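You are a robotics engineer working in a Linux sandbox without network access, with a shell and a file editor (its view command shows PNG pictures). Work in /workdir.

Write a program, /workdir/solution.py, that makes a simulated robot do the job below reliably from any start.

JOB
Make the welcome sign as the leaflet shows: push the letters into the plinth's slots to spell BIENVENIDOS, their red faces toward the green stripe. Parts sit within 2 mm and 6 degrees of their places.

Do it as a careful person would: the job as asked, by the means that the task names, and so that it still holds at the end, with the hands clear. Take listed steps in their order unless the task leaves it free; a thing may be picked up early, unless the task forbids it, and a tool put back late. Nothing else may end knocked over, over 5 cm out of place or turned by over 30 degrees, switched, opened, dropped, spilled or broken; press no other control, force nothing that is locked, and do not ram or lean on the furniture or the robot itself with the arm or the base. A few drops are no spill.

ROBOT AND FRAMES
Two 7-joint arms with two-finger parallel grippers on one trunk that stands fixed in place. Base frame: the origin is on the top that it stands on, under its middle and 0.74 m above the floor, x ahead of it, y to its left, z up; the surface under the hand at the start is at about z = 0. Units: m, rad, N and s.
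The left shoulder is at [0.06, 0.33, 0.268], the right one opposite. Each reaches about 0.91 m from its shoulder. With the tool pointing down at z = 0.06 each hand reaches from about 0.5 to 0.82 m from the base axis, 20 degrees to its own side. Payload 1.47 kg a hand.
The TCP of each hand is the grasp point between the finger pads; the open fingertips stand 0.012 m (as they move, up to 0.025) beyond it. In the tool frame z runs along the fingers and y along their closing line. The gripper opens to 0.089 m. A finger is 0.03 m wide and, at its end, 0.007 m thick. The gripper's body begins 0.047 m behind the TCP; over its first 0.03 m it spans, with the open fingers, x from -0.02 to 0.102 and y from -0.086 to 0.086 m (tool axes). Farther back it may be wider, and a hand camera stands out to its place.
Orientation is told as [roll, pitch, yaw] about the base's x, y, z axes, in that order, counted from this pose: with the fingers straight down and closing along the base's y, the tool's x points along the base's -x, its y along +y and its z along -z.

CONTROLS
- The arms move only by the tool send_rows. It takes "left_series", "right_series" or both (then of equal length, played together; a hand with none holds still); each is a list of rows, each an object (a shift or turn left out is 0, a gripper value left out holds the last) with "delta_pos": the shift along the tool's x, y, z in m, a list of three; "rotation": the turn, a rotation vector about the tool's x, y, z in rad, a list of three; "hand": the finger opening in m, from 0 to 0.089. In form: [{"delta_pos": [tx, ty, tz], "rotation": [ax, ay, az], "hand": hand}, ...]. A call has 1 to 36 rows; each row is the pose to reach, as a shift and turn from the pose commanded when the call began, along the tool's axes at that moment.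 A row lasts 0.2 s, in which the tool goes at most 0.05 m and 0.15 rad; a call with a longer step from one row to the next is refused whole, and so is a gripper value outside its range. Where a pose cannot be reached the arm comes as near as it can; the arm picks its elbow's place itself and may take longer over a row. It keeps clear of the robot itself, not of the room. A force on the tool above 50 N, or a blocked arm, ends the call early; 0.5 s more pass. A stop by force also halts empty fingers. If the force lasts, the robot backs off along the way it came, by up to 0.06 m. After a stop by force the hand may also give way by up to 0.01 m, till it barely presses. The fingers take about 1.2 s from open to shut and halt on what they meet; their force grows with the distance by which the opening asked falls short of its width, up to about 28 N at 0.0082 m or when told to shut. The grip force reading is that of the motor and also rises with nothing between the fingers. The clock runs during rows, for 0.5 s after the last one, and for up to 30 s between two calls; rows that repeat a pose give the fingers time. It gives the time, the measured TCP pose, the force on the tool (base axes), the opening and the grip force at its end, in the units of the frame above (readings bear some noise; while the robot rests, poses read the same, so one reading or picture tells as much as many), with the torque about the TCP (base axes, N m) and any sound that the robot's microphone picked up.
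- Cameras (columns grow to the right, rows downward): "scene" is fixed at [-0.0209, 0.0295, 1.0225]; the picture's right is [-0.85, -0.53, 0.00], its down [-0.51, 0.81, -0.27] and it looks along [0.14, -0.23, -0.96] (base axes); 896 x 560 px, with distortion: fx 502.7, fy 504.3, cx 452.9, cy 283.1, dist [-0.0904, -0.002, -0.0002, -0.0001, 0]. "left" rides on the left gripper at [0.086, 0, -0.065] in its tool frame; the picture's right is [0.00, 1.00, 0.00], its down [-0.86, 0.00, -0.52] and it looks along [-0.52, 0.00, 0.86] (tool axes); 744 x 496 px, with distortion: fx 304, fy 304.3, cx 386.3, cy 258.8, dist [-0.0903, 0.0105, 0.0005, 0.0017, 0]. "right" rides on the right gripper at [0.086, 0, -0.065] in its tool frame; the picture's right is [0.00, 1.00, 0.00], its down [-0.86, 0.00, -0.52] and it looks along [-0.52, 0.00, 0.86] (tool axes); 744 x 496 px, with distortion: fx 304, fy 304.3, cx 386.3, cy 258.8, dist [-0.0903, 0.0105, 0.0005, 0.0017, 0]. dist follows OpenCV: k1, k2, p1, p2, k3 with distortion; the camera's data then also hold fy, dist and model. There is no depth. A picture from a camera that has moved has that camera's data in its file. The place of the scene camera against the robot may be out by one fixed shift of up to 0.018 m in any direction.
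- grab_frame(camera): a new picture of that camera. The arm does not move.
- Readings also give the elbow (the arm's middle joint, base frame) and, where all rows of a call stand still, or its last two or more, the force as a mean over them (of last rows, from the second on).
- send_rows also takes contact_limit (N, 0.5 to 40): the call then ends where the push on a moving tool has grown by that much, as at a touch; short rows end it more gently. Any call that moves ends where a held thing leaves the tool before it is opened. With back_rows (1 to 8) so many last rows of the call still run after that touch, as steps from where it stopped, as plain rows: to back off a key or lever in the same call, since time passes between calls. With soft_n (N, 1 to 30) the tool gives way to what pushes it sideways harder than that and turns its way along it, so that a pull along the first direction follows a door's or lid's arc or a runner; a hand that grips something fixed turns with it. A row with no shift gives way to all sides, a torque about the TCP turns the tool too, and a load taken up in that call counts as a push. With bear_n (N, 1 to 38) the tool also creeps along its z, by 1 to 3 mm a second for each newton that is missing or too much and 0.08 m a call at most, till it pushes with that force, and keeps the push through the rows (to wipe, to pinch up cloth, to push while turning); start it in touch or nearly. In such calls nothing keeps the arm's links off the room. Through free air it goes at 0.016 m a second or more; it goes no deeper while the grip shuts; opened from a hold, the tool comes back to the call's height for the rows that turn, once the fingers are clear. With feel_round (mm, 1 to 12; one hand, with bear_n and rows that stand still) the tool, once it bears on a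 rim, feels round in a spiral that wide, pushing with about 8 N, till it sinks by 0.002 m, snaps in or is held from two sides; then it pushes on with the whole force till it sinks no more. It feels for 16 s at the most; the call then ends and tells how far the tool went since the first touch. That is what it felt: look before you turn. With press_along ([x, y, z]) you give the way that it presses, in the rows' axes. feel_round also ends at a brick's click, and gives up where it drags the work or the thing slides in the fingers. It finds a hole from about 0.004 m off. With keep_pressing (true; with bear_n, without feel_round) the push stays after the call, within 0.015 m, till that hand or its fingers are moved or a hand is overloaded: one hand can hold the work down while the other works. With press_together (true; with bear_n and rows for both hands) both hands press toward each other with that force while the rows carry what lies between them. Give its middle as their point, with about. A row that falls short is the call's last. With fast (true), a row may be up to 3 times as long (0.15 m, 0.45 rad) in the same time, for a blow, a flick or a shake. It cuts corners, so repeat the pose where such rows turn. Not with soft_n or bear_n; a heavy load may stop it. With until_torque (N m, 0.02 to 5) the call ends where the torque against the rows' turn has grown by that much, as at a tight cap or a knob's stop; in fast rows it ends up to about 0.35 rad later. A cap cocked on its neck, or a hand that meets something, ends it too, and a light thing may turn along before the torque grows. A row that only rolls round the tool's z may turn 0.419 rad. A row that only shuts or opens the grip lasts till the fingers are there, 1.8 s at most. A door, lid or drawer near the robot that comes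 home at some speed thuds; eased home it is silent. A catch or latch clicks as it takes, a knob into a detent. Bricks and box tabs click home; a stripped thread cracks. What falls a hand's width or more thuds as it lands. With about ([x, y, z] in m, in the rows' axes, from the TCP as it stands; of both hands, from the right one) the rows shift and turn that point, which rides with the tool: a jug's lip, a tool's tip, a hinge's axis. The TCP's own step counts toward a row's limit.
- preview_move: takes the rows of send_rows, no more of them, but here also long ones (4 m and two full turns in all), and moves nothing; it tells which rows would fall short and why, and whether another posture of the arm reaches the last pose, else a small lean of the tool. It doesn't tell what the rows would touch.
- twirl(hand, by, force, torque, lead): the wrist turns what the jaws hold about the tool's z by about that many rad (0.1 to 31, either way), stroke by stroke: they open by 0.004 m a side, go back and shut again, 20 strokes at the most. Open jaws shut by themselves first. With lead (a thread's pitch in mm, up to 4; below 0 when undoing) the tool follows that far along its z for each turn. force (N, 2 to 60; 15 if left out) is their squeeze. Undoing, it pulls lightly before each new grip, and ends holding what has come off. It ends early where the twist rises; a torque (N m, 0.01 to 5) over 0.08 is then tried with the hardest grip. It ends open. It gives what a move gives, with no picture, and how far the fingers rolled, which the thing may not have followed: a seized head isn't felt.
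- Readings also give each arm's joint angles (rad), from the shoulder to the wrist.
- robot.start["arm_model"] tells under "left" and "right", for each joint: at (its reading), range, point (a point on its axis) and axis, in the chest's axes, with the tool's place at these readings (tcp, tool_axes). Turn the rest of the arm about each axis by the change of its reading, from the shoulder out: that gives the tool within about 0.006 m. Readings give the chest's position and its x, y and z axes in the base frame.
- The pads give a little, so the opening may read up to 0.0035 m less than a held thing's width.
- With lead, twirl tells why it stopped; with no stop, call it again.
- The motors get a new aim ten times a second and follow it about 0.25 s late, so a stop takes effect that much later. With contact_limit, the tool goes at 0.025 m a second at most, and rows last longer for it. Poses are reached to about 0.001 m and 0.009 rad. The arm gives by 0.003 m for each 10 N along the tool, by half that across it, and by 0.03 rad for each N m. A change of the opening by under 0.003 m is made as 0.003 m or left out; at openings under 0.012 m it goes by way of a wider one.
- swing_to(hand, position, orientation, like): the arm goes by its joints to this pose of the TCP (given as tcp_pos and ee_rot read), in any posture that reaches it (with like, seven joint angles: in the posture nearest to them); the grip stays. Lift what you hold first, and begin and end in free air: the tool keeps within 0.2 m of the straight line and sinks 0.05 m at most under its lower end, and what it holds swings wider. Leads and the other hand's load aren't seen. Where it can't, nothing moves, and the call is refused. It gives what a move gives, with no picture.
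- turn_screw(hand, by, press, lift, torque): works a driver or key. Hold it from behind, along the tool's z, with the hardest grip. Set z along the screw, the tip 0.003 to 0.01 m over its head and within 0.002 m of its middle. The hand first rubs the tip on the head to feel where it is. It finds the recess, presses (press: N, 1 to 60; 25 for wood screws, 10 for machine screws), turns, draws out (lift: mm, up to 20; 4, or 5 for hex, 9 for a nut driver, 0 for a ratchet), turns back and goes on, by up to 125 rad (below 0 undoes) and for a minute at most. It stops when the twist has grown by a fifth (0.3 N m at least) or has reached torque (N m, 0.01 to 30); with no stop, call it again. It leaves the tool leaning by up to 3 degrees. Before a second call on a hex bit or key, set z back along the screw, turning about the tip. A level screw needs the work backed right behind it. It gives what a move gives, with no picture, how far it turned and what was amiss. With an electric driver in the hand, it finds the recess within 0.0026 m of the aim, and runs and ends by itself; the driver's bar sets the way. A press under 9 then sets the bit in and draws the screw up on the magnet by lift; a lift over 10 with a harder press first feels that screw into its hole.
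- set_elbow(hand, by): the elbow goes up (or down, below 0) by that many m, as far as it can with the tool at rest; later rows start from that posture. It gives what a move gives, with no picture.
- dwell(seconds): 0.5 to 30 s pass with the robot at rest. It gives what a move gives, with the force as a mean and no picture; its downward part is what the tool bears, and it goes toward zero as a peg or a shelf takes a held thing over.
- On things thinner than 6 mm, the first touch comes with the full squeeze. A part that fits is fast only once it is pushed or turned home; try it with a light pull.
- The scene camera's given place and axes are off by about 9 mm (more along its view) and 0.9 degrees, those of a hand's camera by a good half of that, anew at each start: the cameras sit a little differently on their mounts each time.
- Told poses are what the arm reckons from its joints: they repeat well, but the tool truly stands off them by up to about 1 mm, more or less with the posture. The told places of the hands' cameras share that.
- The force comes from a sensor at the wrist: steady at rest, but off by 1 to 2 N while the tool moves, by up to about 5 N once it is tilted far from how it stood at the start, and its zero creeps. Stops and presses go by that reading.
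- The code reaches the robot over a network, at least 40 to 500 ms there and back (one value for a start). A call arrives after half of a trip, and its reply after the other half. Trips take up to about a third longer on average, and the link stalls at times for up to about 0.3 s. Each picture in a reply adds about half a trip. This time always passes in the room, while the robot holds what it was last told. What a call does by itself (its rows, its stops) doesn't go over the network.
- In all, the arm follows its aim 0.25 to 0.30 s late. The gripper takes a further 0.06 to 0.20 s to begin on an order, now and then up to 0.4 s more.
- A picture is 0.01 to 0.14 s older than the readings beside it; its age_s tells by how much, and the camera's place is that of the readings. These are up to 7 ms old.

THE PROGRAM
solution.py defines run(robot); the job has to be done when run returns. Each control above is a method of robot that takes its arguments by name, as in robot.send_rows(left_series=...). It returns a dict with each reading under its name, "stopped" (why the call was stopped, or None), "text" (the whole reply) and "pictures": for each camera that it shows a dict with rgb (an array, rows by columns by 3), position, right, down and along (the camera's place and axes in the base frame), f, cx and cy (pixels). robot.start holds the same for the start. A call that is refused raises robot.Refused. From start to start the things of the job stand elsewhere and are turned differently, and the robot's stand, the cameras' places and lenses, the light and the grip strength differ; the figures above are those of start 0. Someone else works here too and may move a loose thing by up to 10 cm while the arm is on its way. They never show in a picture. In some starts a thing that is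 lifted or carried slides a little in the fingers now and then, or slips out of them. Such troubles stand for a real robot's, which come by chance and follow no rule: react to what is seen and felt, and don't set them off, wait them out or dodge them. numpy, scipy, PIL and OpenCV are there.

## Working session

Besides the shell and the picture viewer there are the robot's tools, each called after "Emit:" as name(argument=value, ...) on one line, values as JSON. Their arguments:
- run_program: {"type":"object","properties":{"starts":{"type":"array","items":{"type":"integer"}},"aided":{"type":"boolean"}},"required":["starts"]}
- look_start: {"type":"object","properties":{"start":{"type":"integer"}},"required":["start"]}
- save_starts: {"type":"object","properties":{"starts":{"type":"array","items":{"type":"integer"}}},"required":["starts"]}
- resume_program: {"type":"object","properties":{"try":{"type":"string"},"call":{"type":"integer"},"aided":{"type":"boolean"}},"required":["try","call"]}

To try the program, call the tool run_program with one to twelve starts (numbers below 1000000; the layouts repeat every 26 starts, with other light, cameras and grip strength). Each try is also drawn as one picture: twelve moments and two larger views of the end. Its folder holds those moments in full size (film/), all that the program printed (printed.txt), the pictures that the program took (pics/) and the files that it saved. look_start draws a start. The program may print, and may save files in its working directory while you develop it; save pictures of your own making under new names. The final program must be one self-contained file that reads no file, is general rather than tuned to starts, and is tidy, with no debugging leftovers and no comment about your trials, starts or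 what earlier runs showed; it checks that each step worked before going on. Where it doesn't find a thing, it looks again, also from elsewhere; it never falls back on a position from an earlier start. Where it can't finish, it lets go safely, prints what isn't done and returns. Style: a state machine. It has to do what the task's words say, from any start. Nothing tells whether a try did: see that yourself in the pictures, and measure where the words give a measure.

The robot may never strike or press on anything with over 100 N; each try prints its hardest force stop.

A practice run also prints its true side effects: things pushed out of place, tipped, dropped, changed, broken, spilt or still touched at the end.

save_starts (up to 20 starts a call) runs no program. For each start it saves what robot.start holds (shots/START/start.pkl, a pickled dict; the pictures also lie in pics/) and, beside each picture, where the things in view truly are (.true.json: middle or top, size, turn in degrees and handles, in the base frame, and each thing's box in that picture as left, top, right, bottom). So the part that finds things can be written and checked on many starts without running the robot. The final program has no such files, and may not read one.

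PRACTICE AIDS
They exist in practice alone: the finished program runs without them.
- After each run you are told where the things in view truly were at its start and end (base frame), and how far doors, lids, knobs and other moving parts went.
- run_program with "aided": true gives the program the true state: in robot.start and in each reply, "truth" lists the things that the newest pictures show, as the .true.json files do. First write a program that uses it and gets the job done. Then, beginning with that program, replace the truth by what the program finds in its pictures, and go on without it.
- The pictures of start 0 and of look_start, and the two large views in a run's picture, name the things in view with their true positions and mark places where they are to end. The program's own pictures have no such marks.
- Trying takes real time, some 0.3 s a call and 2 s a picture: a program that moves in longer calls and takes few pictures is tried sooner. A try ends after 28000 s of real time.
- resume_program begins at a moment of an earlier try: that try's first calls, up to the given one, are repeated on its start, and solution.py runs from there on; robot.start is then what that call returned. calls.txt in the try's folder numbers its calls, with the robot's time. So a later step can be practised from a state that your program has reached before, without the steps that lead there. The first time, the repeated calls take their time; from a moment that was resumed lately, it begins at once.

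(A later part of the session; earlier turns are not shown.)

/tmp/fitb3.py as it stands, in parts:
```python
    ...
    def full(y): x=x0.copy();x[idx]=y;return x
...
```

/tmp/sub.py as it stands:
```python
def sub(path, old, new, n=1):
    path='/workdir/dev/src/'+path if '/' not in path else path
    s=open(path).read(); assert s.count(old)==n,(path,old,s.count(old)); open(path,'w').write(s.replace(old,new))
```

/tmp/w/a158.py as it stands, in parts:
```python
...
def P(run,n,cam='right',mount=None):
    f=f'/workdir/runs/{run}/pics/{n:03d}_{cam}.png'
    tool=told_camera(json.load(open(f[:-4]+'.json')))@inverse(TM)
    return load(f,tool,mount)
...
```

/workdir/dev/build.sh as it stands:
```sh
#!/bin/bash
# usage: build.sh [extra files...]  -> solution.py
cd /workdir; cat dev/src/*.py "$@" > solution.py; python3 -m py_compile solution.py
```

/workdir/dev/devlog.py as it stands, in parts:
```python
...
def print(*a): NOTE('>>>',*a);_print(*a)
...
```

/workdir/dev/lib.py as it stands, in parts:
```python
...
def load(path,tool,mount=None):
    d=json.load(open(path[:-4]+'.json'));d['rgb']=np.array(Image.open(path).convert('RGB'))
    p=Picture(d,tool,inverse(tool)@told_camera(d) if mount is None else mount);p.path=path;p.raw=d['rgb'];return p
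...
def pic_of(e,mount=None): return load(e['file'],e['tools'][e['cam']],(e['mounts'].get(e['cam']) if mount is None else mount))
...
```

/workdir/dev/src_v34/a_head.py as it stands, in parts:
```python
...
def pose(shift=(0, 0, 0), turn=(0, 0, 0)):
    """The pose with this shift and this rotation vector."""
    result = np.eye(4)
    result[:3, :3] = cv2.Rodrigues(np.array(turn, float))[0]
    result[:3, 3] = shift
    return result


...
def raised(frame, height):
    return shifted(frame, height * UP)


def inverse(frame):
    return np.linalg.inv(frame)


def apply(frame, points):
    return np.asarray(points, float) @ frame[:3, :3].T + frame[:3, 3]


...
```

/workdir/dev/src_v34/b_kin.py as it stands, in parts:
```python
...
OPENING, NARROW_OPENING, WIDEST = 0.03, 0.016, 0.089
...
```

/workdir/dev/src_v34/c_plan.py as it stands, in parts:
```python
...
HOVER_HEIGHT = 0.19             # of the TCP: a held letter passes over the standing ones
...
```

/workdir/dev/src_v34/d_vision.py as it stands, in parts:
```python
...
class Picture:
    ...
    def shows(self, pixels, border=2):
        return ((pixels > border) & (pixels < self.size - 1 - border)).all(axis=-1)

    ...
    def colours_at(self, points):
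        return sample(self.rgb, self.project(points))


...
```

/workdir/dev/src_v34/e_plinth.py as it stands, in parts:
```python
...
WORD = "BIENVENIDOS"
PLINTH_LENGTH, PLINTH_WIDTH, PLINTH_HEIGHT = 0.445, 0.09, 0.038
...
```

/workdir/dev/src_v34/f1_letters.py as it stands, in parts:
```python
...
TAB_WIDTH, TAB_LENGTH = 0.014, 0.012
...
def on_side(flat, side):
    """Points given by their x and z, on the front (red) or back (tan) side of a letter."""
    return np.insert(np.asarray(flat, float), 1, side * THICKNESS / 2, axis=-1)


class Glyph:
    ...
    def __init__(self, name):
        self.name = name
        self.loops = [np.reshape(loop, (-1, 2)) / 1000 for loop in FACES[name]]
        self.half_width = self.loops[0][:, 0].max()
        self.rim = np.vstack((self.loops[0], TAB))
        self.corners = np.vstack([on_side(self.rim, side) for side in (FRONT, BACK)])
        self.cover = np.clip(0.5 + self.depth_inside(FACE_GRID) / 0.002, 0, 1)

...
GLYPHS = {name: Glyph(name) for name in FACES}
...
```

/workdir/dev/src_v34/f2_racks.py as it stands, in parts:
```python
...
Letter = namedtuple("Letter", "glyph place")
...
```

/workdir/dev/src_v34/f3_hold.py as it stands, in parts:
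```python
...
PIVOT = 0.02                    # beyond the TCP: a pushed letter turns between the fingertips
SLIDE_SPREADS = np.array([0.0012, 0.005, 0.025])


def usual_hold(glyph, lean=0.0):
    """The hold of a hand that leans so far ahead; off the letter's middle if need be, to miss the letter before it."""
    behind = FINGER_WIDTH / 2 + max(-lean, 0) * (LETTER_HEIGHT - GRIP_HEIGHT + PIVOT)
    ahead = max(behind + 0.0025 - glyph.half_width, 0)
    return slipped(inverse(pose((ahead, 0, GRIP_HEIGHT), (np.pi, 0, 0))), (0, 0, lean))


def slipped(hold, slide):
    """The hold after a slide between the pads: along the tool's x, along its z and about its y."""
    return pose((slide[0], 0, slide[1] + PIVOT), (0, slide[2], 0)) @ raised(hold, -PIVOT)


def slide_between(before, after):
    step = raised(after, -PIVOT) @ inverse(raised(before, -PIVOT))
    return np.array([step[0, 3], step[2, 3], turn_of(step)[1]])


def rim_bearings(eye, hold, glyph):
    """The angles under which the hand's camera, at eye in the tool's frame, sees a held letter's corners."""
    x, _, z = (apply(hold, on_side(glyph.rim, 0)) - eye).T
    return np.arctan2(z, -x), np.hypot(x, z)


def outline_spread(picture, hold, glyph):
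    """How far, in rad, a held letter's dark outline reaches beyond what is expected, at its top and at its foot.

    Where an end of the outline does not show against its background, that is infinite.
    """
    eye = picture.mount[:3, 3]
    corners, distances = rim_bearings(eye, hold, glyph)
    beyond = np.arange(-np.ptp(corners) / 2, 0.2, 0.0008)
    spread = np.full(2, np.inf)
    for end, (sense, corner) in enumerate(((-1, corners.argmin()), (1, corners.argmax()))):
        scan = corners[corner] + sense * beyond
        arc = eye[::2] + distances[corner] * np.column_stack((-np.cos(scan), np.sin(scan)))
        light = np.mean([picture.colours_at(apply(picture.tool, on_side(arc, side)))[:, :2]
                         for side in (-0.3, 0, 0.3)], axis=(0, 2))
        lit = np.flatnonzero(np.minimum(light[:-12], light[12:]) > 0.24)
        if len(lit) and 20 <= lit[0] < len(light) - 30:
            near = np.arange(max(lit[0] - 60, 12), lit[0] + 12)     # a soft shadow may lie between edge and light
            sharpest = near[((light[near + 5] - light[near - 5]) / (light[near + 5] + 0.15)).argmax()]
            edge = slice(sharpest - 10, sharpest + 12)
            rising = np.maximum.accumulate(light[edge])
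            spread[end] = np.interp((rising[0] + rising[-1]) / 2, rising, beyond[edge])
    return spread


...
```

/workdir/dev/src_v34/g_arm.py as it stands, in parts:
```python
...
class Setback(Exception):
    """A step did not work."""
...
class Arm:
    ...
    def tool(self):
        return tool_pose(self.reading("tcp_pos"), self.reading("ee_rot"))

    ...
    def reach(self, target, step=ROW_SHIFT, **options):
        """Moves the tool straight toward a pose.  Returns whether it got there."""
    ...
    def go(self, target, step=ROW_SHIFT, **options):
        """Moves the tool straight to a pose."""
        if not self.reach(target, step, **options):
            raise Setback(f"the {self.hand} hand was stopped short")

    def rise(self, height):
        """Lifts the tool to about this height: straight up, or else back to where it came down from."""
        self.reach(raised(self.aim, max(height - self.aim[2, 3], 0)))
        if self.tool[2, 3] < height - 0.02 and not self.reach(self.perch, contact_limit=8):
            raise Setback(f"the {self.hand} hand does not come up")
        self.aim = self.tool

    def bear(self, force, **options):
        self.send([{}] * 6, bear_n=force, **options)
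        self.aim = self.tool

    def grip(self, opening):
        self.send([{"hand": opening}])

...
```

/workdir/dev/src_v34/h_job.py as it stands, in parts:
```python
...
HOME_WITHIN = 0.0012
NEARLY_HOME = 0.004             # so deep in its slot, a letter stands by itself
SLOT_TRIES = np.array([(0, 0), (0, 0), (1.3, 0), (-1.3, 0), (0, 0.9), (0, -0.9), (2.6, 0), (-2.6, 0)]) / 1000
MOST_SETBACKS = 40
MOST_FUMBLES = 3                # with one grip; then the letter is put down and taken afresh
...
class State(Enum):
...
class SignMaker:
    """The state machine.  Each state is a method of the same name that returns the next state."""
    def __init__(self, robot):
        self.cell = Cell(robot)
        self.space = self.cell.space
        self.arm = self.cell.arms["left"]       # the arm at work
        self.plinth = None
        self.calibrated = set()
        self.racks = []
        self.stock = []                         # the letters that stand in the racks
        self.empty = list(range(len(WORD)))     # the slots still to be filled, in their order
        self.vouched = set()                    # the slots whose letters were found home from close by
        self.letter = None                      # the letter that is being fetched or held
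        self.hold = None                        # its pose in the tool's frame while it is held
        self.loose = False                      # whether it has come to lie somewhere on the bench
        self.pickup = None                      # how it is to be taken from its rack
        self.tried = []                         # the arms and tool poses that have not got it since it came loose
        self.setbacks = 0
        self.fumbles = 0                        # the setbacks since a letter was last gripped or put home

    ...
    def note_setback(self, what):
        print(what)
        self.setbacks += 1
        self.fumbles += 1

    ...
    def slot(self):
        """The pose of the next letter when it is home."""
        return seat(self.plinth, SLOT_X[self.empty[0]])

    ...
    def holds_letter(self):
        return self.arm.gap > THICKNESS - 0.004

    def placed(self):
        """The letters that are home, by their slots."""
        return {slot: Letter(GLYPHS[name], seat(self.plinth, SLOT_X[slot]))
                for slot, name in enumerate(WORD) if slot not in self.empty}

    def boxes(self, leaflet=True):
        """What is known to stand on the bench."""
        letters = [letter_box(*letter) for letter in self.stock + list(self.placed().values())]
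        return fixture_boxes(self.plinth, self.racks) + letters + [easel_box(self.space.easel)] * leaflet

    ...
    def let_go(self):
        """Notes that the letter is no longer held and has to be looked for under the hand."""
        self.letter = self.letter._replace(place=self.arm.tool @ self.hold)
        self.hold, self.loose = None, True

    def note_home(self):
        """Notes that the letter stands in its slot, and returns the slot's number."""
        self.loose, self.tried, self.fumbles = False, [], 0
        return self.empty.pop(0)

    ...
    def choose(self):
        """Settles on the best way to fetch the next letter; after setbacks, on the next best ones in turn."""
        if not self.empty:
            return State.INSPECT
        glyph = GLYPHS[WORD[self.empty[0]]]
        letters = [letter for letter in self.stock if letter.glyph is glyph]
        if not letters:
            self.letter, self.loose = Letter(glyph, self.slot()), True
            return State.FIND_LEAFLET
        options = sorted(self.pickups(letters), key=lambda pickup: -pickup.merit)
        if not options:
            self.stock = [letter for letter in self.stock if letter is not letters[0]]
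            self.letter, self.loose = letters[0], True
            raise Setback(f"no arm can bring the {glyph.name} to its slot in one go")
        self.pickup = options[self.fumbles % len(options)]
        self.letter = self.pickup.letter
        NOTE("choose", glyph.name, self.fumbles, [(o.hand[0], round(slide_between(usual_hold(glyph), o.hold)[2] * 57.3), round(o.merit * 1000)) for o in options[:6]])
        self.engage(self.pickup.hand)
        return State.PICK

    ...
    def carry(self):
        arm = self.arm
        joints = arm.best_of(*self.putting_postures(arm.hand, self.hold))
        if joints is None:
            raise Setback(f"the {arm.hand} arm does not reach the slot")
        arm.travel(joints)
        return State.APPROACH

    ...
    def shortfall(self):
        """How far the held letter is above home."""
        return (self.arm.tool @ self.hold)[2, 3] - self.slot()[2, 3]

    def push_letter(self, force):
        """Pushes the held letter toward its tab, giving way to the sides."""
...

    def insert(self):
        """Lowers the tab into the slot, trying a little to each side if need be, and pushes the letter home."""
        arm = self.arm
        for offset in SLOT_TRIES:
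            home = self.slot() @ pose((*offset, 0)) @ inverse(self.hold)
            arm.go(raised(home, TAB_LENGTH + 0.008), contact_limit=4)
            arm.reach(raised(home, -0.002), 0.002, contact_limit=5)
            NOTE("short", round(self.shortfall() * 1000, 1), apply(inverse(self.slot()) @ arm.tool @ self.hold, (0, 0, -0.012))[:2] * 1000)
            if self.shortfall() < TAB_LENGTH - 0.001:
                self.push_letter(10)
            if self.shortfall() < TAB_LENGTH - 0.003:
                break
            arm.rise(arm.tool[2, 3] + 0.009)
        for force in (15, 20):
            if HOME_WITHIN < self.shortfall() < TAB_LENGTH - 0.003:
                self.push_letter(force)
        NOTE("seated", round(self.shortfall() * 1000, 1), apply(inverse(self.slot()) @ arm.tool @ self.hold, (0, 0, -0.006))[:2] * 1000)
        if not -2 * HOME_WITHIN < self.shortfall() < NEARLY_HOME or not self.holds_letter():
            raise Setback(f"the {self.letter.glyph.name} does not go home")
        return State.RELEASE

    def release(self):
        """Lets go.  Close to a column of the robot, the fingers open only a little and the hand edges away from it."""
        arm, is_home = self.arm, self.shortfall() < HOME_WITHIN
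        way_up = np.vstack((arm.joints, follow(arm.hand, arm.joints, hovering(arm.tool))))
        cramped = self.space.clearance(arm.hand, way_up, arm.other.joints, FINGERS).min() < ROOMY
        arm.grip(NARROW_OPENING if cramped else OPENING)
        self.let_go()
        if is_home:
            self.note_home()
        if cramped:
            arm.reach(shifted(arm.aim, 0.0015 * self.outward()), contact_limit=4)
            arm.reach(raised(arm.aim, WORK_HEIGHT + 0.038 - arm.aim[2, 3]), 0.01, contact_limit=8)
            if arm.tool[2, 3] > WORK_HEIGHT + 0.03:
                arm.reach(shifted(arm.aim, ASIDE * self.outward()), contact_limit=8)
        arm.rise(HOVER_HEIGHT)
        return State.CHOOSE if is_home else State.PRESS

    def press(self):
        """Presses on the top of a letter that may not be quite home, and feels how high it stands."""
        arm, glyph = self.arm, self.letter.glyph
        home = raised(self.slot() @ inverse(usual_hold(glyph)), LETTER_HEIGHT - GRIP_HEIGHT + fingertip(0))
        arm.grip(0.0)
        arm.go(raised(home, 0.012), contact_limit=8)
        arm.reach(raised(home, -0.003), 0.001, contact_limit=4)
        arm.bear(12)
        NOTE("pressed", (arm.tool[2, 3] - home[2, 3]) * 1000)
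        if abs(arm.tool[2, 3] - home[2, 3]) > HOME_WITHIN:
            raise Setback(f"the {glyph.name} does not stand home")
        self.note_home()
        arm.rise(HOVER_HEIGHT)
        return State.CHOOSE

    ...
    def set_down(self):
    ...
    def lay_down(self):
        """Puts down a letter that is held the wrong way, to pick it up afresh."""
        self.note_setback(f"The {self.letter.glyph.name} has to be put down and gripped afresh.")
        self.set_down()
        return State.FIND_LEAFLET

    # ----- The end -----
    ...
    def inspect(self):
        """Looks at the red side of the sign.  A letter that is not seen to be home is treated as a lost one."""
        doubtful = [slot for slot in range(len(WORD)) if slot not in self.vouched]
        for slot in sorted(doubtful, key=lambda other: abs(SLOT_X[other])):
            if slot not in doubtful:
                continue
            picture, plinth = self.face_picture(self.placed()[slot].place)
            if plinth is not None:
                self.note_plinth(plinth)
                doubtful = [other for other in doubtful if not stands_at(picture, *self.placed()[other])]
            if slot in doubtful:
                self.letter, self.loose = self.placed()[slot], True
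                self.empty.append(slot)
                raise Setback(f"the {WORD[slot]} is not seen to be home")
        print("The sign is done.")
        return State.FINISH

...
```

View /tmp/w/prof.png

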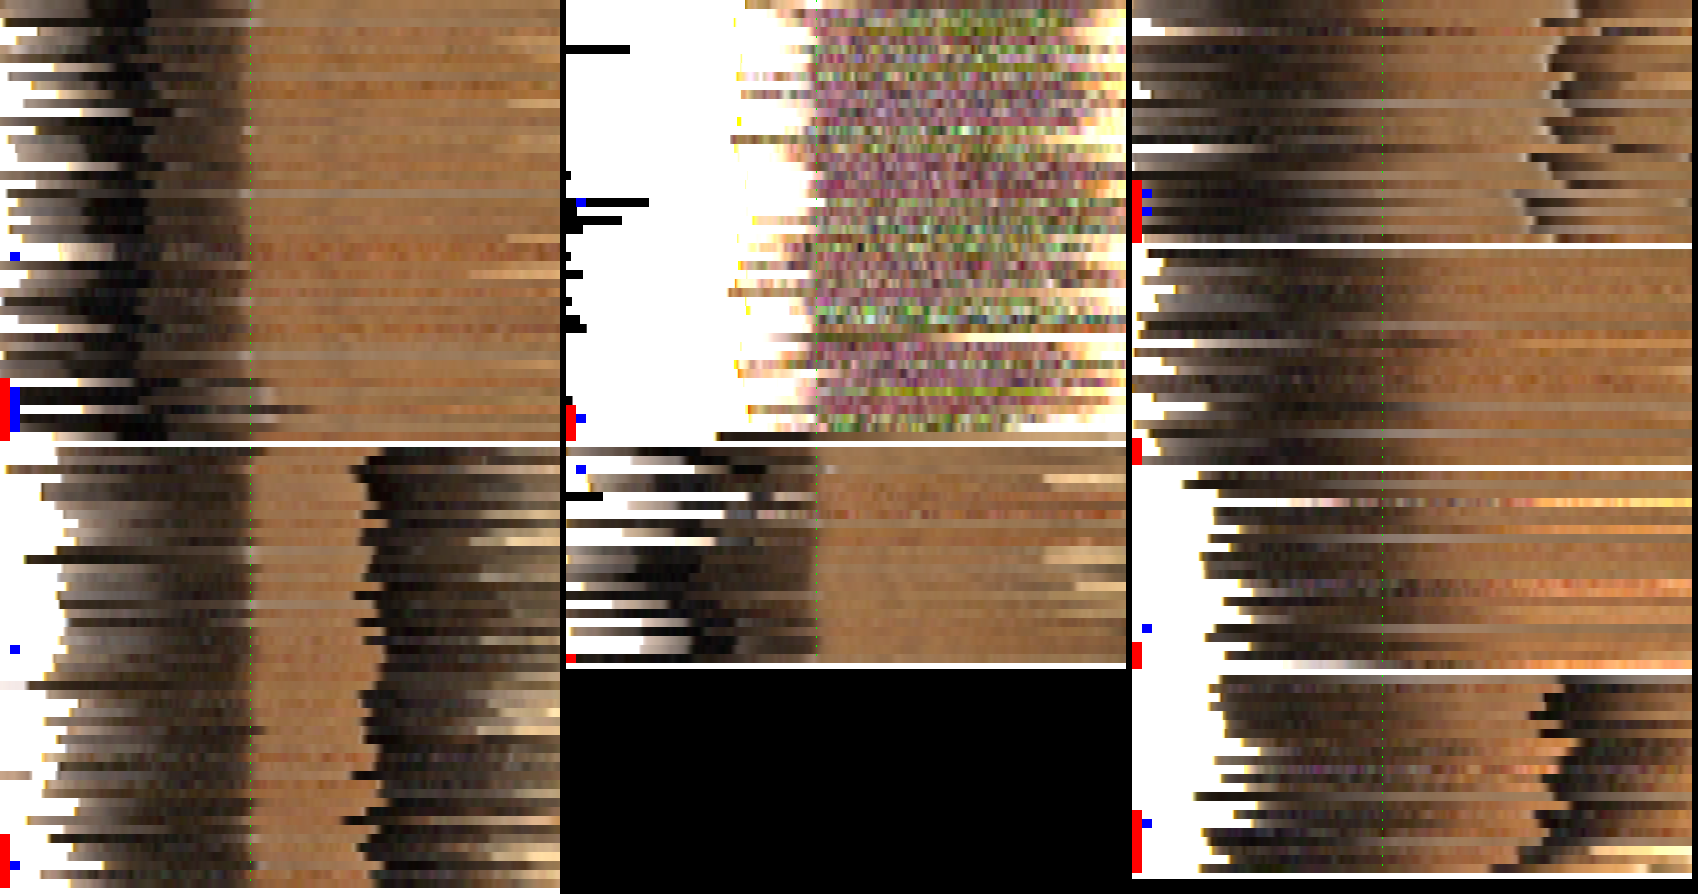

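```bash
cd /workdir; cat > /tmp/w/sh.py <<'EOF'
exec(open('/workdir/dev/lib.py').read())
G=pickle.load(open('/tmp/w/gauges2.pkl','rb'))
for n in 'NEV':
  for W,mode in ((10,'r'),(10,'rg'),(16,'r')):
    res=[]
    for c in G:
        if c['e']['job']['letter']!=n: continue
        pr=c['profile'];l=pr[:,0] if mode=='r' else pr[:,:2].mean(1)
        cs=np.concatenate(([0],np.cumsum(l)))
        k=np.arange(250-50,250+100)
        step=((cs[k+W]-cs[k])-(cs[k]-cs[k-W]))/W/np.median(l[350:360] if n!='E' else l[290:310])
        j=step.argmax();other=step[abs(k-k[j])>2*W].max()
        res.append(((k[j]-250.5)*0.0008*c['dist']*1000,step[j],other,c['slide'][1]*1000,len(c['short'])))
    r=np.array(res);u=r[:,3]<1.5
    print(n,W,mode,'unslipped mean %.2f sd %.2f max %.2f'%(r[u,0].mean(),r[u,0].std(),abs(r[u,0]).max()),'step min %.2f med %.2f'%(r[:,1].min(),np.median(r[:,1])),'ratio max %.2f'%(r[:,2]/r[:,1]).max(),'slipped',[(round(a,1),int(t)) for a,t in r[~u][:,[0,4]].tolist()])
EOF
python3 /tmp/w/sh.py; grep -n '"[NEVI]":' -A2 dev/src/f1_letters.py | cut -c1-140
```

```text
N 10 r unslipped mean -0.47 sd 0.24 max 1.18 step min 0.14 med 0.27 ratio max 0.82 slipped [(0.7, 3), (0.1, 2), (0.9, 3), (4.0, 7), (2.0, 3), (0.8, 3), (0.9, 1)]
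N 10 rg unslipped mean -0.48 sd 0.24 max 1.11 step min 0.16 med 0.27 ratio max 0.76 slipped [(0.7, 3), (0.1, 2), (0.8, 3), (4.0, 7), (2.1, 3), (0.7, 3), (0.9, 1)]
N 16 r unslipped mean -0.50 sd 0.22 max 1.03 step min 0.20 med 0.34 ratio max 0.84 slipped [(0.6, 3), (0.1, 2), (0.7, 3), (4.1, 7), (2.0, 3), (0.6, 3), (0.9, 1)]
E 10 r unslipped mean 0.05 sd 0.35 max 1.20 step min 0.25 med 0.37 ratio max 0.47 slipped [(-0.3, 1), (-0.2, 1), (-0.0, 1), (0.5, 3), (0.0, 1), (-0.3, 1)]
E 10 rg unslipped mean 0.04 sd 0.38 max 1.20 step min 0.24 med 0.37 ratio max 0.66 slipped [(-0.3, 1), (-0.2, 1), (-0.0, 1), (0.5, 3), (-0.0, 1), (-0.3, 1)]
E 16 r unslipped mean 0.02 sd 0.35 max 1.11 step min 0.38 med 0.48 ratio max 0.40 slipped [(-0.3, 1), (-0.3, 1), (-0.0, 1), (0.4, 3), (-0.0, 1), (-0.3, 1)]
V 10 r unslipped mean -0.20 sd 0.76 max 2.89 step min 0.15 med 0.35 ratio max 0.80 slipped [(-0.8, 1)]
V 10 rg unslipped mean -0.21 sd 0.77 max 2.89 step min 0.14 med 0.36 ratio max 0.76 slipped [(-0.8, 1)]
V 16 r unslipped mean -0.43 sd 0.88 max 3.30 step min 0.19 med 0.43 ratio max 0.99 slipped [(-0.9, 1)]
22:    "E": [(-15.9, 0, 15.9, 0, 15.9, 15.5, -2, 15.5, -2, 28, 8.5, 28, 8.5, 39, -2, 39, -2, 50.3, 15, 50.3, 15, 61,
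23-           -15.9, 61)],
24:    "I": [(-11, 0, 11, 0, 11, 5, 6.9, 5, 6.9, 61, -6.9, 61, -6.9, 5, -11, 5)],
25:    "N": [(-18.6, 0, 18.6, 0, 18.6, 61, 4.7, 61, 4.7, 30, -3.7, 61, -18.6, 61), (-5, 35, 3.5, 5, -5, 5)],
26-    "O": [(-17.2, 0, 17.2, 0, 17.2, 5, 8.5, 5, 13.5, 9, 16.3, 15, 17.2, 22, 17.2, 43, 16.2, 51, 13, 57, 7.5, 60.3,
27-           0, 61.3, -7.5, 60.3, -13, 57, -16.2, 51, -17.2, 43, -17.2, 22, -16.3, 15, -13.5, 9, -8.5, 5, -17.2, 5),
--
33:    "V": [(-19.4, 0, 19.4, 0, 19.4, 5, 7.8, 5, 19.4, 61, 5.3, 61, 0.3, 26, -4.9, 61, -19.4, 61, -7.8, 5, -19.4, 5)]}
34-TAB = np.array([(-7, 0), (-7, -10.5), (-5.5, -12), (5.5, -12), (7, -10.5), (7, 0)]) / 1000
35-FACE_GRID = np.array([(x, z) for x in np.arange(-0.022, 0.0221, 0.002) for z in np.arange(-0.003, 0.0651, 0.002)])
```

```bash
cd /workdir/dev/src; python3 - <<'PY'
exec(open('/tmp/sub.py').read())
s=open('f3_hold.py').read()
a=s.index('def outline_spread(')
new='''def light_along(picture, bearings, distance):
    """How bright the picture is under these bearings, across a letter that is held so far from the camera."""
    arc = picture.mount[:3:2, 3] + distance * np.column_stack((-np.cos(bearings), np.sin(bearings)))
    return np.mean([picture.colours_at(apply(picture.tool, on_side(arc, side)))[:, :2]
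                    for side in (-0.4, -0.2, 0, 0.2, 0.4)], axis=(0, 2))


def outline_spread(picture, hold, glyph):
    """How far, in rad, a held letter's dark outline reaches beyond what is expected, at its top and at its foot.

    Where an end of the outline does not show against its background, that is infinite.
    """
    corners, distances = rim_bearings(picture, hold, glyph)
    beyond = np.arange(-np.ptp(corners) / 2, 0.2, SCAN_STEP)
    spread = np.full(2, np.inf)
    for end, (sense, corner) in enumerate(((-1, corners.argmin()), (1, corners.argmax()))):
        light = light_along(picture, corners[corner] + sense * beyond, distances[corner])
        lit = np.flatnonzero(np.minimum(light[:-12], light[12:]) > 0.24)
        if len(lit) and 20 <= lit[0] < len(light) - 30:
            near = np.arange(max(lit[0] - 60, 12), lit[0] + 12)     # a soft shadow may lie between edge and light
            sharpest = near[((light[near + 5] - light[near - 5]) / (light[near + 5] + 0.15)).argmax()]
            edge = slice(sharpest - 10, sharpest + 12)
            rising = np.maximum.accumulate(light[edge])
            spread[end] = np.interp((rising[0] + rising[-1]) / 2, rising, beyond[edge])
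    return spread


def shoulder_bearing(picture, hold, glyph):
    """The bearing at which a held letter's shaded top meets its lit side; None unless that is a plain step."""
    if glyph.shoulder is None:
        return None
    corners, distances = rim_bearings(picture, hold, glyph)
    scan = corners[glyph.shoulder] + np.arange(-62, 112) * SCAN_STEP
    light = light_along(picture, scan, distances[glyph.shoulder])
    steps = np.convolve(light, np.repeat((1, 0, -1), (12, 1, 12)) / 12, "valid") / (light.max() + 0.01)
    best = steps.argmax()
    rivals = steps[abs(np.arange(len(steps)) - best) > 24]
    return scan[best + 12] if 0 < best < len(steps) - 1 and steps[best] > max(0.1, 1.25 * rivals.max()) else None


def estimate_hold(picture, hold, glyph, resting=False):
    """The hold that explains the letter's outline in a picture, and maybe that it is resting on the plinth.

    The outline hardly tells a turn from a shift; the shoulder does, where it shows.
    """
    spread = outline_spread(picture, hold, glyph)
    expected = rim_bearings(picture, hold, glyph)[0]

    def errors(slide, shoulder=None):
        corners = rim_bearings(picture, slipped(hold, slide), glyph)[0]
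        growth = np.array([expected.min() - corners.min(), corners.max() - expected.max()])
        top, foot = np.where(np.isfinite(spread), growth - spread, 0) / (0.005, 0.003)
        along, down, turn = slide / SLIDE_SPREADS
        found = [foot, along, *np.arcsinh((top, down, turn))]       # these three are at times far off
        if resting:
            lowest = apply(picture.tool @ slipped(hold, slide), on_side(glyph.rim, 0))[:, 2].min()
            found.append((lowest - PLINTH_HEIGHT) / 0.0004)
        if shoulder is not None:
            found.append((corners[glyph.shoulder] - shoulder) / 0.006)
        return found

    fits = [least_squares(errors, (0, sag, 0), x_scale=SLIDE_SPREADS) for sag in (0.0, 0.02)]
    rough = min(fits, key=lambda result: result.cost).x
    seen = shoulder_bearing(picture, slipped(hold, rough), glyph)
    return slipped(hold, least_squares(errors, rough, x_scale=SLIDE_SPREADS, args=(seen,)).x)


'''
open('f3_hold.py','w').write(s[:a]+new)
sub('f3_hold.py','''def rim_bearings(eye, hold, glyph):
    """The angles under which the hand's camera, at eye in the tool's frame, sees a held letter's corners."""
    x, _, z = (apply(hold, on_side(glyph.rim, 0)) - eye).T
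''','''def rim_bearings(picture, hold, glyph):
    """The angles under which the hand's camera sees a held letter's corners, and their distances."""
    x, _, z = (apply(hold, on_side(glyph.rim, 0)) - picture.mount[:3, 3]).T
''')
sub('f3_hold.py','''SLIDE_SPREADS = np.array([0.0012, 0.005, 0.025])
''','''SLIDE_SPREADS = np.array([0.0012, 0.005, 0.025])
SCAN_STEP = 0.0008              # between the bearings at which the picture is sampled
''')
sub('f1_letters.py','''        self.corners = np.vstack(''','''        forward = self.rim.sum(axis=1)
        self.shoulder = forward.argmax() if forward.max() > 0.075 else None     # a wide, square top's front corner
        self.corners = np.vstack(''')
PY
cat > /tmp/w/ev.py <<'EOF'
exec(open('/tmp/w/a158.py').read().split("if __name__")[0])
def NOTE(*a): pass
G=pickle.load(open('/tmp/w/gauges2.pkl','rb'))
R={}
for c in G:
    if not c['seated'] or c['seated'][0]>4: continue
    e=c['e'];g=GLYPHS[e['job']['letter']];p=pic_of(e);hold=e['job']['hold']
    h=estimate_hold(p,hold,g,True);tab=(0,0,-0.006)
    d=(apply(h,tab)-apply(c['est'],tab))[0]*1000
    old=c['seated'][1];R.setdefault(g.name,[]).append((old,old+d,shoulder_bearing(p,c['est'],g) is not None))
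    if g.shoulder is not None and (abs(old)>0.9 or abs(old+d)>0.9) or abs(d)>0.5: print(c['run'],g.name,len(c['short']),'old %.1f new %.1f'%(old,old+d),(slide_between(hold,h)*(1000,1000,57.3)).round(1))
for k,v in R.items():
    v=np.array(v);print(k,len(v),'seen',v[:,2].sum(),'old %.2f±%.2f new %.2f±%.2f'%(v[:,0].mean(),v[:,0].std(),v[:,1].mean(),v[:,1].std()))
mount,plinth=pickle.load(open('/tmp/w/c158.pkl','rb'))
g=GLYPHS['N'];hold=usual_hold(g,np.radians(7))
print('158',slide_between(hold,estimate_hold(P('034_start158',274,mount=mount),hold,g,True))*(1000,1000,57.3))
EOF
cd /workdir; python3 /tmp/w/ev.py 2>&1 | tail -45
```

```text
024_start110 N 1 old 0.7 new 0.9 [-0.5 -0.3  0.5]
024_start131 N 2 old 1.2 new 1.2 [-0.1 -4.1  0.3]
024_start131 N 1 old 0.9 new 0.9 [0.4 0.1 0. ]
024_start137 N 1 old 0.8 new 1.0 [-0.1 -0.3  0.5]
024_start137 V 1 old 1.4 new 1.5 [ 0.  -0.2  0.1]
024_start138 N 2 old 1.0 new 1.3 [-0.1  0.1  0.7]
024_start138 V 1 old 0.8 new 1.0 [0.3 3.8 0.9]
024_start138 N 3 old 1.1 new 0.9 [-0.2  2.8 -1.2]
027_start143 N 1 old 0.9 new 1.0 [ 0.4 -0.1  0.2]
027_start143 E 1 old 0.8 new 0.9 [0.1 0.6 0.4]
027_start143 N 2 old 1.0 new 1.0 [ 1.2 12.8  0.2]
027_start145 N 3 old 1.4 new 1.4 [-0.8  4.5 -0.8]
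027_start145 V 3 old 1.7 new 1.7 [ 0.3 -0.7  0.2]
027_start145 E 3 old 1.4 new 1.4 [ 1.   3.2 -0.3]
027_start145 N 2 old 1.2 new 1.3 [ 0.7 -0.6  0.3]
027_start148 E 1 old 0.9 new 0.8 [ 0.4  0.2 -0.3]
027_start148 N 1 old 1.2 new 1.2 [ 0.5 -0.1  0.2]
027_start148 V 1 old 0.8 new 3.3 [-0.2 -0.9  5. ]
027_start148 N 7 old 2.3 new 0.3 [ 0.5  4.  -6.3]
028_start1 E 1 old 1.0 new 1.0 [ 0.1  0.1 -0.3]
028_start1 V 1 old 0.9 new 0.9 [-0.3  0.1  0.2]
028_start1 N 2 old 1.1 new 1.2 [0.  0.5 0.3]
028_start18 N 1 old 0.6 new 1.0 [ 0.5 -0.   1. ]
028_start18 V 1 old 0.5 new -0.5 [ 0.7 -0.5 -2.7]
028_start18 N 1 old 0.8 new 0.9 [-0.3  0.   0.3]
028_start9 N 3 old -0.2 new -0.9 [ 0.2  4.8 -3.3]
032_start18 N 1 old 1.0 new 1.2 [0.4 0.1 0.5]
032_start18 V 1 old 1.1 new 1.1 [ 0.1 -0.2  0. ]
032_start24 E 1 old 1.0 new 0.7 [ 0.4 -0.3 -0.7]
033_start15 N 3 old 1.2 new 1.0 [-0.5  3.1 -2. ]
033_start15 E 1 old 0.9 new 1.0 [ 0.  -0.2  0.1]
033_start15 N 1 old 0.9 new 1.1 [-0.2 -0.1  0.5]
B 26 seen 0.0 old 0.46±0.60 new 0.46±0.60
I 49 seen 0.0 old 0.38±0.41 new 0.37±0.41
E 49 seen 48.0 old 0.51±0.32 new 0.50±0.31
N 49 seen 47.0 old 0.58±0.48 new 0.63±0.45
V 24 seen 23.0 old 0.56±0.45 new 0.69±0.73
D 24 seen 0.0 old 0.43±0.35 new 0.43±0.35
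O 22 seen 0.0 old 0.53±0.27 new 0.53±0.26
S 22 seen 0.0 old 0.60±0.31 new 0.60±0.31
158 [ 1.3099  4.5704 -6.0921]
```

```bash
cd /workdir/dev/src; python3 - <<'PY'
exec(open('/tmp/sub.py').read())
sub('f1_letters.py','''        forward = self.rim.sum(axis=1)
        self.shoulder = forward.argmax() if forward.max() > 0.075 else None     # a wide, square top's front corner
''','''        corner = self.rim.sum(axis=1).argmax()
        is_square = self.rim[corner, 0] == self.rim[corner - 1, 0] and self.rim[corner].sum() > 0.075
        self.shoulder = corner if is_square else None       # the front corner of a wide, square top
''')
PY
cd /workdir; cat > /tmp/w/bias.py <<'EOF'
exec(open('/workdir/dev/lib.py').read())
print({k:g.shoulder for k,g in GLYPHS.items()})
G=pickle.load(open('/tmp/w/gauges2.pkl','rb'));R={}
for c in G:
    if not c['seated'] or abs(c['seated'][0])>1.2 or abs(c['slide'][1])>0.0015: continue
    e=c['e'];R.setdefault((c['run'],e['cam'],int(np.sign(e['job']['plinth'][1,0]))),[]).append(c['seated'][1:3]+[c['short'][0]<1])
for k,v in R.items():
    v=np.array(v)
    if len(v)>1: print(k,len(v),'x %.2f±%.2f y %.2f±%.2f direct %.1f'%(v[:,0].mean(),v[:,0].std(),v[:,1].mean(),v[:,1].std(),v[:,2].mean()))
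EOF
python3 /tmp/w/bias.py
```

```text
{'B': None, 'D': None, 'E': np.int64(10), 'I': None, 'N': np.int64(2), 'O': None, 'S': None, 'V': None}
('024_start110', 'right', -1) 9 x 0.40±0.28 y 0.10±0.16 direct 0.7
('024_start116', 'right', -1) 11 x 0.20±0.29 y 0.07±0.25 direct 0.8
('024_start130', 'right', -1) 11 x 0.24±0.15 y 0.08±0.17 direct 0.6
('024_start131', 'right', -1) 6 x 0.68±0.26 y 0.03±0.21 direct 0.2
('024_start134', 'right', 1) 10 x 0.34±0.27 y -0.42±0.17 direct 1.0
('024_start135', 'right', -1) 10 x 0.53±0.24 y 0.16±0.18 direct 0.8
('024_start136', 'right', -1) 11 x 0.25±0.30 y 0.08±0.21 direct 0.9
('024_start137', 'right', -1) 11 x 0.83±0.38 y 0.04±0.15 direct 0.3
('024_start138', 'right', 1) 5 x 0.65±0.37 y -0.11±0.14 direct 0.4
('024_start139', 'right', -1) 8 x 0.38±0.27 y 0.01±0.24 direct 0.8
('026_start148', 'right', -1) 3 x 0.73±0.07 y 0.25±0.15 direct 1.0
('027_start143', 'right', -1) 7 x 0.64±0.32 y 0.05±0.20 direct 0.4
('027_start145', 'right', 1) 3 x 0.39±0.11 y 0.09±0.21 direct 1.0
('027_start145', 'left', 1) 2 x 1.45±0.26 y -0.22±0.11 direct 0.0
('027_start148', 'right', -1) 8 x 0.72±0.30 y 0.04±0.23 direct 0.2
('027_start149', 'right', -1) 11 x 0.40±0.16 y -0.13±0.12 direct 0.8
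('028_start1', 'right', -1) 10 x 0.71±0.34 y -0.02±0.21 direct 0.5
('028_start18', 'right', -1) 9 x 0.65±0.25 y 0.08±0.24 direct 0.7
('028_start5', 'right', -1) 8 x 0.50±0.15 y 0.33±0.18 direct 0.8
('028_start9', 'right', -1) 5 x 0.00±0.50 y 0.15±0.17 direct 0.6
('028_start9', 'left', -1) 2 x 0.79±0.10 y 0.21±0.20 direct 1.0
('032_start18', 'right', -1) 7 x 0.63±0.26 y 0.02±0.26 direct 0.3
('032_start19', 'right', -1) 11 x 0.06±0.17 y 0.11±0.18 direct 0.8
('032_start24', 'right', -1) 11 x 0.54±0.28 y 0.13±0.23 direct 0.7
('033_start15', 'right', 1) 8 x 0.67±0.31 y -0.11±0.25 direct 1.0
('033_start25', 'right', -1) 10 x 0.12±0.20 y 0.24±0.31 direct 0.8
('033_start5', 'right', -1) 8 x 0.42±0.24 y 0.16±0.26 direct 0.4
```

```bash
cd /workdir/dev/src; python3 - <<'PY'
exec(open('/tmp/sub.py').read())
F='h_job.py'
sub(F,'''SLOT_TRIES = np.array([(0, 0), (0, 0), (1.3, 0), (-1.3, 0), (0, 0.9), (0, -0.9), (2.6, 0), (-2.6, 0)]) / 1000
''','''SLOT_TRIES = np.array([(0.5, 0), (0.5, 0), (2, 0), (-1, 0), (0.5, 0.9), (0.5, -0.9), (3.5, 0), (-2.5, 0)]) / 1000
''')
sub(F,'''        self.stock = []                         # the letters that stand in the racks
''','''        self.stock = []                         # the letters that stand in the racks
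        self.strays = []                        # those that wait on the bench
''')
sub(F,'''        self.pickup = None                      # how it is to be taken from its rack
''','''        self.pickup = None                      # how it is to be taken from its rack
        self.slid_home = False                  # whether it went into its slot easily and all the way
''')
sub(F,'''for letter in self.stock + list(self.placed().values())]''','''for letter in self.stock + self.strays + list(self.placed().values())]''')
sub(F,'''            self.letter, self.loose = Letter(glyph, self.slot()), True
            return State.FIND_LEAFLET
''','''            self.letter = next((stray for stray in self.strays if stray.glyph is glyph), Letter(glyph, self.slot()))
            self.strays, self.loose = [stray for stray in self.strays if stray is not self.letter], True
            return State.FIND_LEAFLET
''')
s=open(F).read()
a=s.index('    def insert(self):');b=s.index('    def release(self):')
s=s[:a]+'''    def insert(self):
        """Feels for the slot with the tab, a little to each side if need be, and pushes the letter home."""
        arm, touches = self.arm, [TAB_LENGTH - 0.0008]
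        for offset in SLOT_TRIES:
            home, rim = self.slot() @ pose((*offset, 0)) @ inverse(self.hold), np.median(touches)
            arm.go(raised(home, TAB_LENGTH + 0.008), contact_limit=4)
            arm.reach(raised(home, -0.002), 0.002, contact_limit=5)
            NOTE("short", round(self.shortfall() * 1000, 1), apply(inverse(self.slot()) @ arm.tool @ self.hold, (0, 0, -0.012))[:2] * 1000)
            touches.append(self.shortfall())
            if self.shortfall() < rim - 0.0007:     # pushed against the rim, the letter would turn in the fingers
                self.push_letter(10)
            if self.shortfall() < rim - 0.0025:
                break
            arm.rise(arm.tool[2, 3] + 0.009)
        else:
            raise Setback(f"the {self.letter.glyph.name} does not enter its slot")
        self.slid_home = len(touches) <= 3 and abs(self.shortfall()) < HOME_WITHIN
        for force in (15, 20):
            if self.shortfall() > HOME_WITHIN:
                self.push_letter(force)
        NOTE("seated", round(self.shortfall() * 1000, 1), apply(inverse(self.slot()) @ arm.tool @ self.hold, (0, 0, -0.006))[:2] * 1000)
        if not -2 * HOME_WITHIN < self.shortfall() < NEARLY_HOME or not self.holds_letter():
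            raise Setback(f"the {self.letter.glyph.name} does not go home")
        return State.RELEASE

'''+s[b:]
open(F,'w').write(s)
sub(F,'''        arm, is_home = self.arm, self.shortfall() < HOME_WITHIN
''','''        arm = self.arm
''')
sub(F,'''        if is_home:
            self.note_home()
''','''        if self.slid_home:
            self.note_home()
''')
sub(F,'''State.CHOOSE if is_home else State.PRESS''','''State.CHOOSE if self.slid_home else State.PRESS''')
sub(F,'''        arm.reach(raised(home, -0.003), 0.001, contact_limit=4)
        arm.bear(12)
''','''        if not arm.reach(raised(home, -0.003), 0.001, contact_limit=4):
            arm.bear(12)
''')
sub(F,'''        """Puts down a letter that is held the wrong way, to pick it up afresh."""
        self.note_setback(f"The {self.letter.glyph.name} has to be put down and gripped afresh.")
        self.set_down()
        return State.FIND_LEAFLET
''','''        """Puts a letter down, to pick it up afresh.  If it kept failing, another one may be lying in its way."""
        hindered = self.fumbles >= MOST_FUMBLES
        self.note_setback(f"The {self.letter.glyph.name} has to be put down and gripped afresh.")
        self.set_down()
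        return State.INSPECT if hindered else State.FIND_LEAFLET
''')
sub(F,'''        doubtful = [slot for slot in range(len(WORD)) if slot not in self.vouched]
''','''        doubtful = [slot for slot in self.placed() if slot not in self.vouched]
''')
sub(F,'''                self.letter, self.loose = self.placed()[slot], True
                self.empty.append(slot)
                raise Setback(f"the {WORD[slot]} is not seen to be home")
        print("The sign is done.")
''','''                self.strays += [self.letter] if self.loose else []
                self.letter, self.loose, self.tried = self.placed()[slot], True, []
                self.empty.insert(0, slot)
                raise Setback(f"the {WORD[slot]} is not seen to be home")
        if self.empty:
            return State.FIND_LEAFLET
        print("The sign is done.")
''')
PY
cd /workdir; cat dev/exp8.py dev/exp9.py dev/exp10.py; grep -n "\.empty" dev/src/h_job.py | cut -c1-150
```

```text
_rng=np.random.default_rng(int(_tm.time()*1000))
def _drop(job):
    arm=job.arm
    goal=arm.best_of(*job.putting_postures(arm.hand,job.hold))
    route=[arm.joints]+job.space.route(arm.hand,arm.joints,goal,arm.other.joints)
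    u=_rng.random()
    if u<0.1 and arm.tool[2,2]<-0.99 and arm.tool[2,3]<0.2:
        arm.go(raised(arm.aim,-_rng.uniform(0.0,0.06)))
        arm.send([{"hand":0.016}]);return
    if u>0.75:
        for via in route[1:]: arm.swing(via)
        arm.go(job.beside_slot(_rng.uniform(0.02,0.09)));arm.send([{"hand":0.016}]);return
    L=np.array([np.linalg.norm(tool_at(arm.hand,a)[:3,3]-tool_at(arm.hand,b)[:3,3])+0.02 for a,b in zip(route,route[1:])])
    k=_rng.choice(len(L),p=L/L.sum());s=_rng.uniform(0,0.9)
    for via in route[1:k+1]: arm.swing(via)
    q=route[k]+s*(route[k+1]-route[k])
    arm.swing(q)
    q2=q+(route[k+1]-q)*min(1,0.09/(L[k]*(1-s)))
    move=inverse(arm.aim)@tool_at(arm.hand,q2);n=max(3,int(np.ceil(np.linalg.norm(turn_of(move))/0.14)))
    arm.send([{"delta_pos":(move[:3,3]*i/n).tolist(),"rotation":(turn_of(move)*i/n).tolist(),**({"hand":0.016} if i==2 else {})} for i in range(1,n+1)])
    arm.aim=arm.tool
_carry=SignMaker.carry;_dropped=set();_P=0.45
def _c(job):
    if job.empty[0] in _dropped: return _carry(job)
    _dropped.add(job.empty[0])
    if _rng.random()>_P: return _carry(job)
    _drop(job);job.arm.grip(0.0);job.setbacks-=1;job.fumbles-=1
    raise Setback('INJECTED '+job.letter.glyph.name)
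SignMaker.carry=_c
MOST_SETBACKS=16

_P=0.3
_rel=SignMaker.release
def _r(job):
    if job.empty[0]==1:
        job.arm.grip(OPENING);job.let_go();job.arm.rise(HOVER_HEIGHT);return State.PRESS
    return _rel(job)
SignMaker.release=_r
_dragged=set();_gat=SignMaker.gather
def _g(job):
    if job.empty[0] not in _dragged:
        _dragged.add(job.empty[0])
        if job.plan_dragging() is not None:
            return State.DRAG
        NOTE('no drag plan')
    return _gat(job)
SignMaker.gather=_g
66:        self.empty = list(range(len(WORD)))     # the slots still to be filled, in their order
105:        return seat(self.plinth, SLOT_X[self.empty[0]])
125:                for slot, name in enumerate(WORD) if slot not in self.empty}
145:        return self.empty.pop(0)
179:            found = picture and guess_plinth([picture], self.empty)
198:            result = len(pictures) > 1 and calibrate(pictures, arm.gap, self.empty)
208:        wanted = [WORD[slot] for slot in self.empty]
261:        if not self.empty:
263:        glyph = GLYPHS[WORD[self.empty[0]]]
313:        seen = fit_plinth(picture, self.plinth, self.empty)
435:        return State.FIND_PLINTH if self.empty else State.INSPECT
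691:                seen = fit_plinth(picture, self.plinth, self.empty)
692:                return picture, guess_plinth([picture], self.empty) if seen is None else seen
708:                self.empty.insert(0, slot)
710:        if self.empty:
717:        missing = ", ".join(f"the {WORD[slot]} in slot {slot + 1}" for slot in self.empty)
```

```bash
cd /workdir; cat > dev/exp13.py <<'EOF'
MOST_SETBACKS=16
_ins=SignMaker.insert;_done=[]
def _i(job):
    # no injection on the layout with the far plinth; elsewhere topple one letter forward and claim it is home / let PRESS judge it
    slot=job.empty[0]
    if job.plinth[0,3]>0.295 or slot in _done or slot not in (3,8): return _ins(job)
    _done.append(slot);arm=job.arm
    tab=job.slot()@pose((0.016,0,0))@pose(turn=(0,np.radians(13),0))@pose((0,0,TAB_LENGTH))
    tool=tab@inverse(job.hold)
    arm.go(raised(tool,0.012),contact_limit=4);arm.reach(raised(tool,-0.002),0.002,contact_limit=3)
    NOTE('INJECTED topple',job.letter.glyph.name)
    if slot==8: job.slid_home=False;return State.RELEASE
    arm.grip(OPENING);job.let_go();job.note_home();arm.rise(HOVER_HEIGHT);return State.CHOOSE
SignMaker.insert=_i
EOF
dev/build.sh dev/devlog.py dev/exp13.py
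```

```text
(no output)
```

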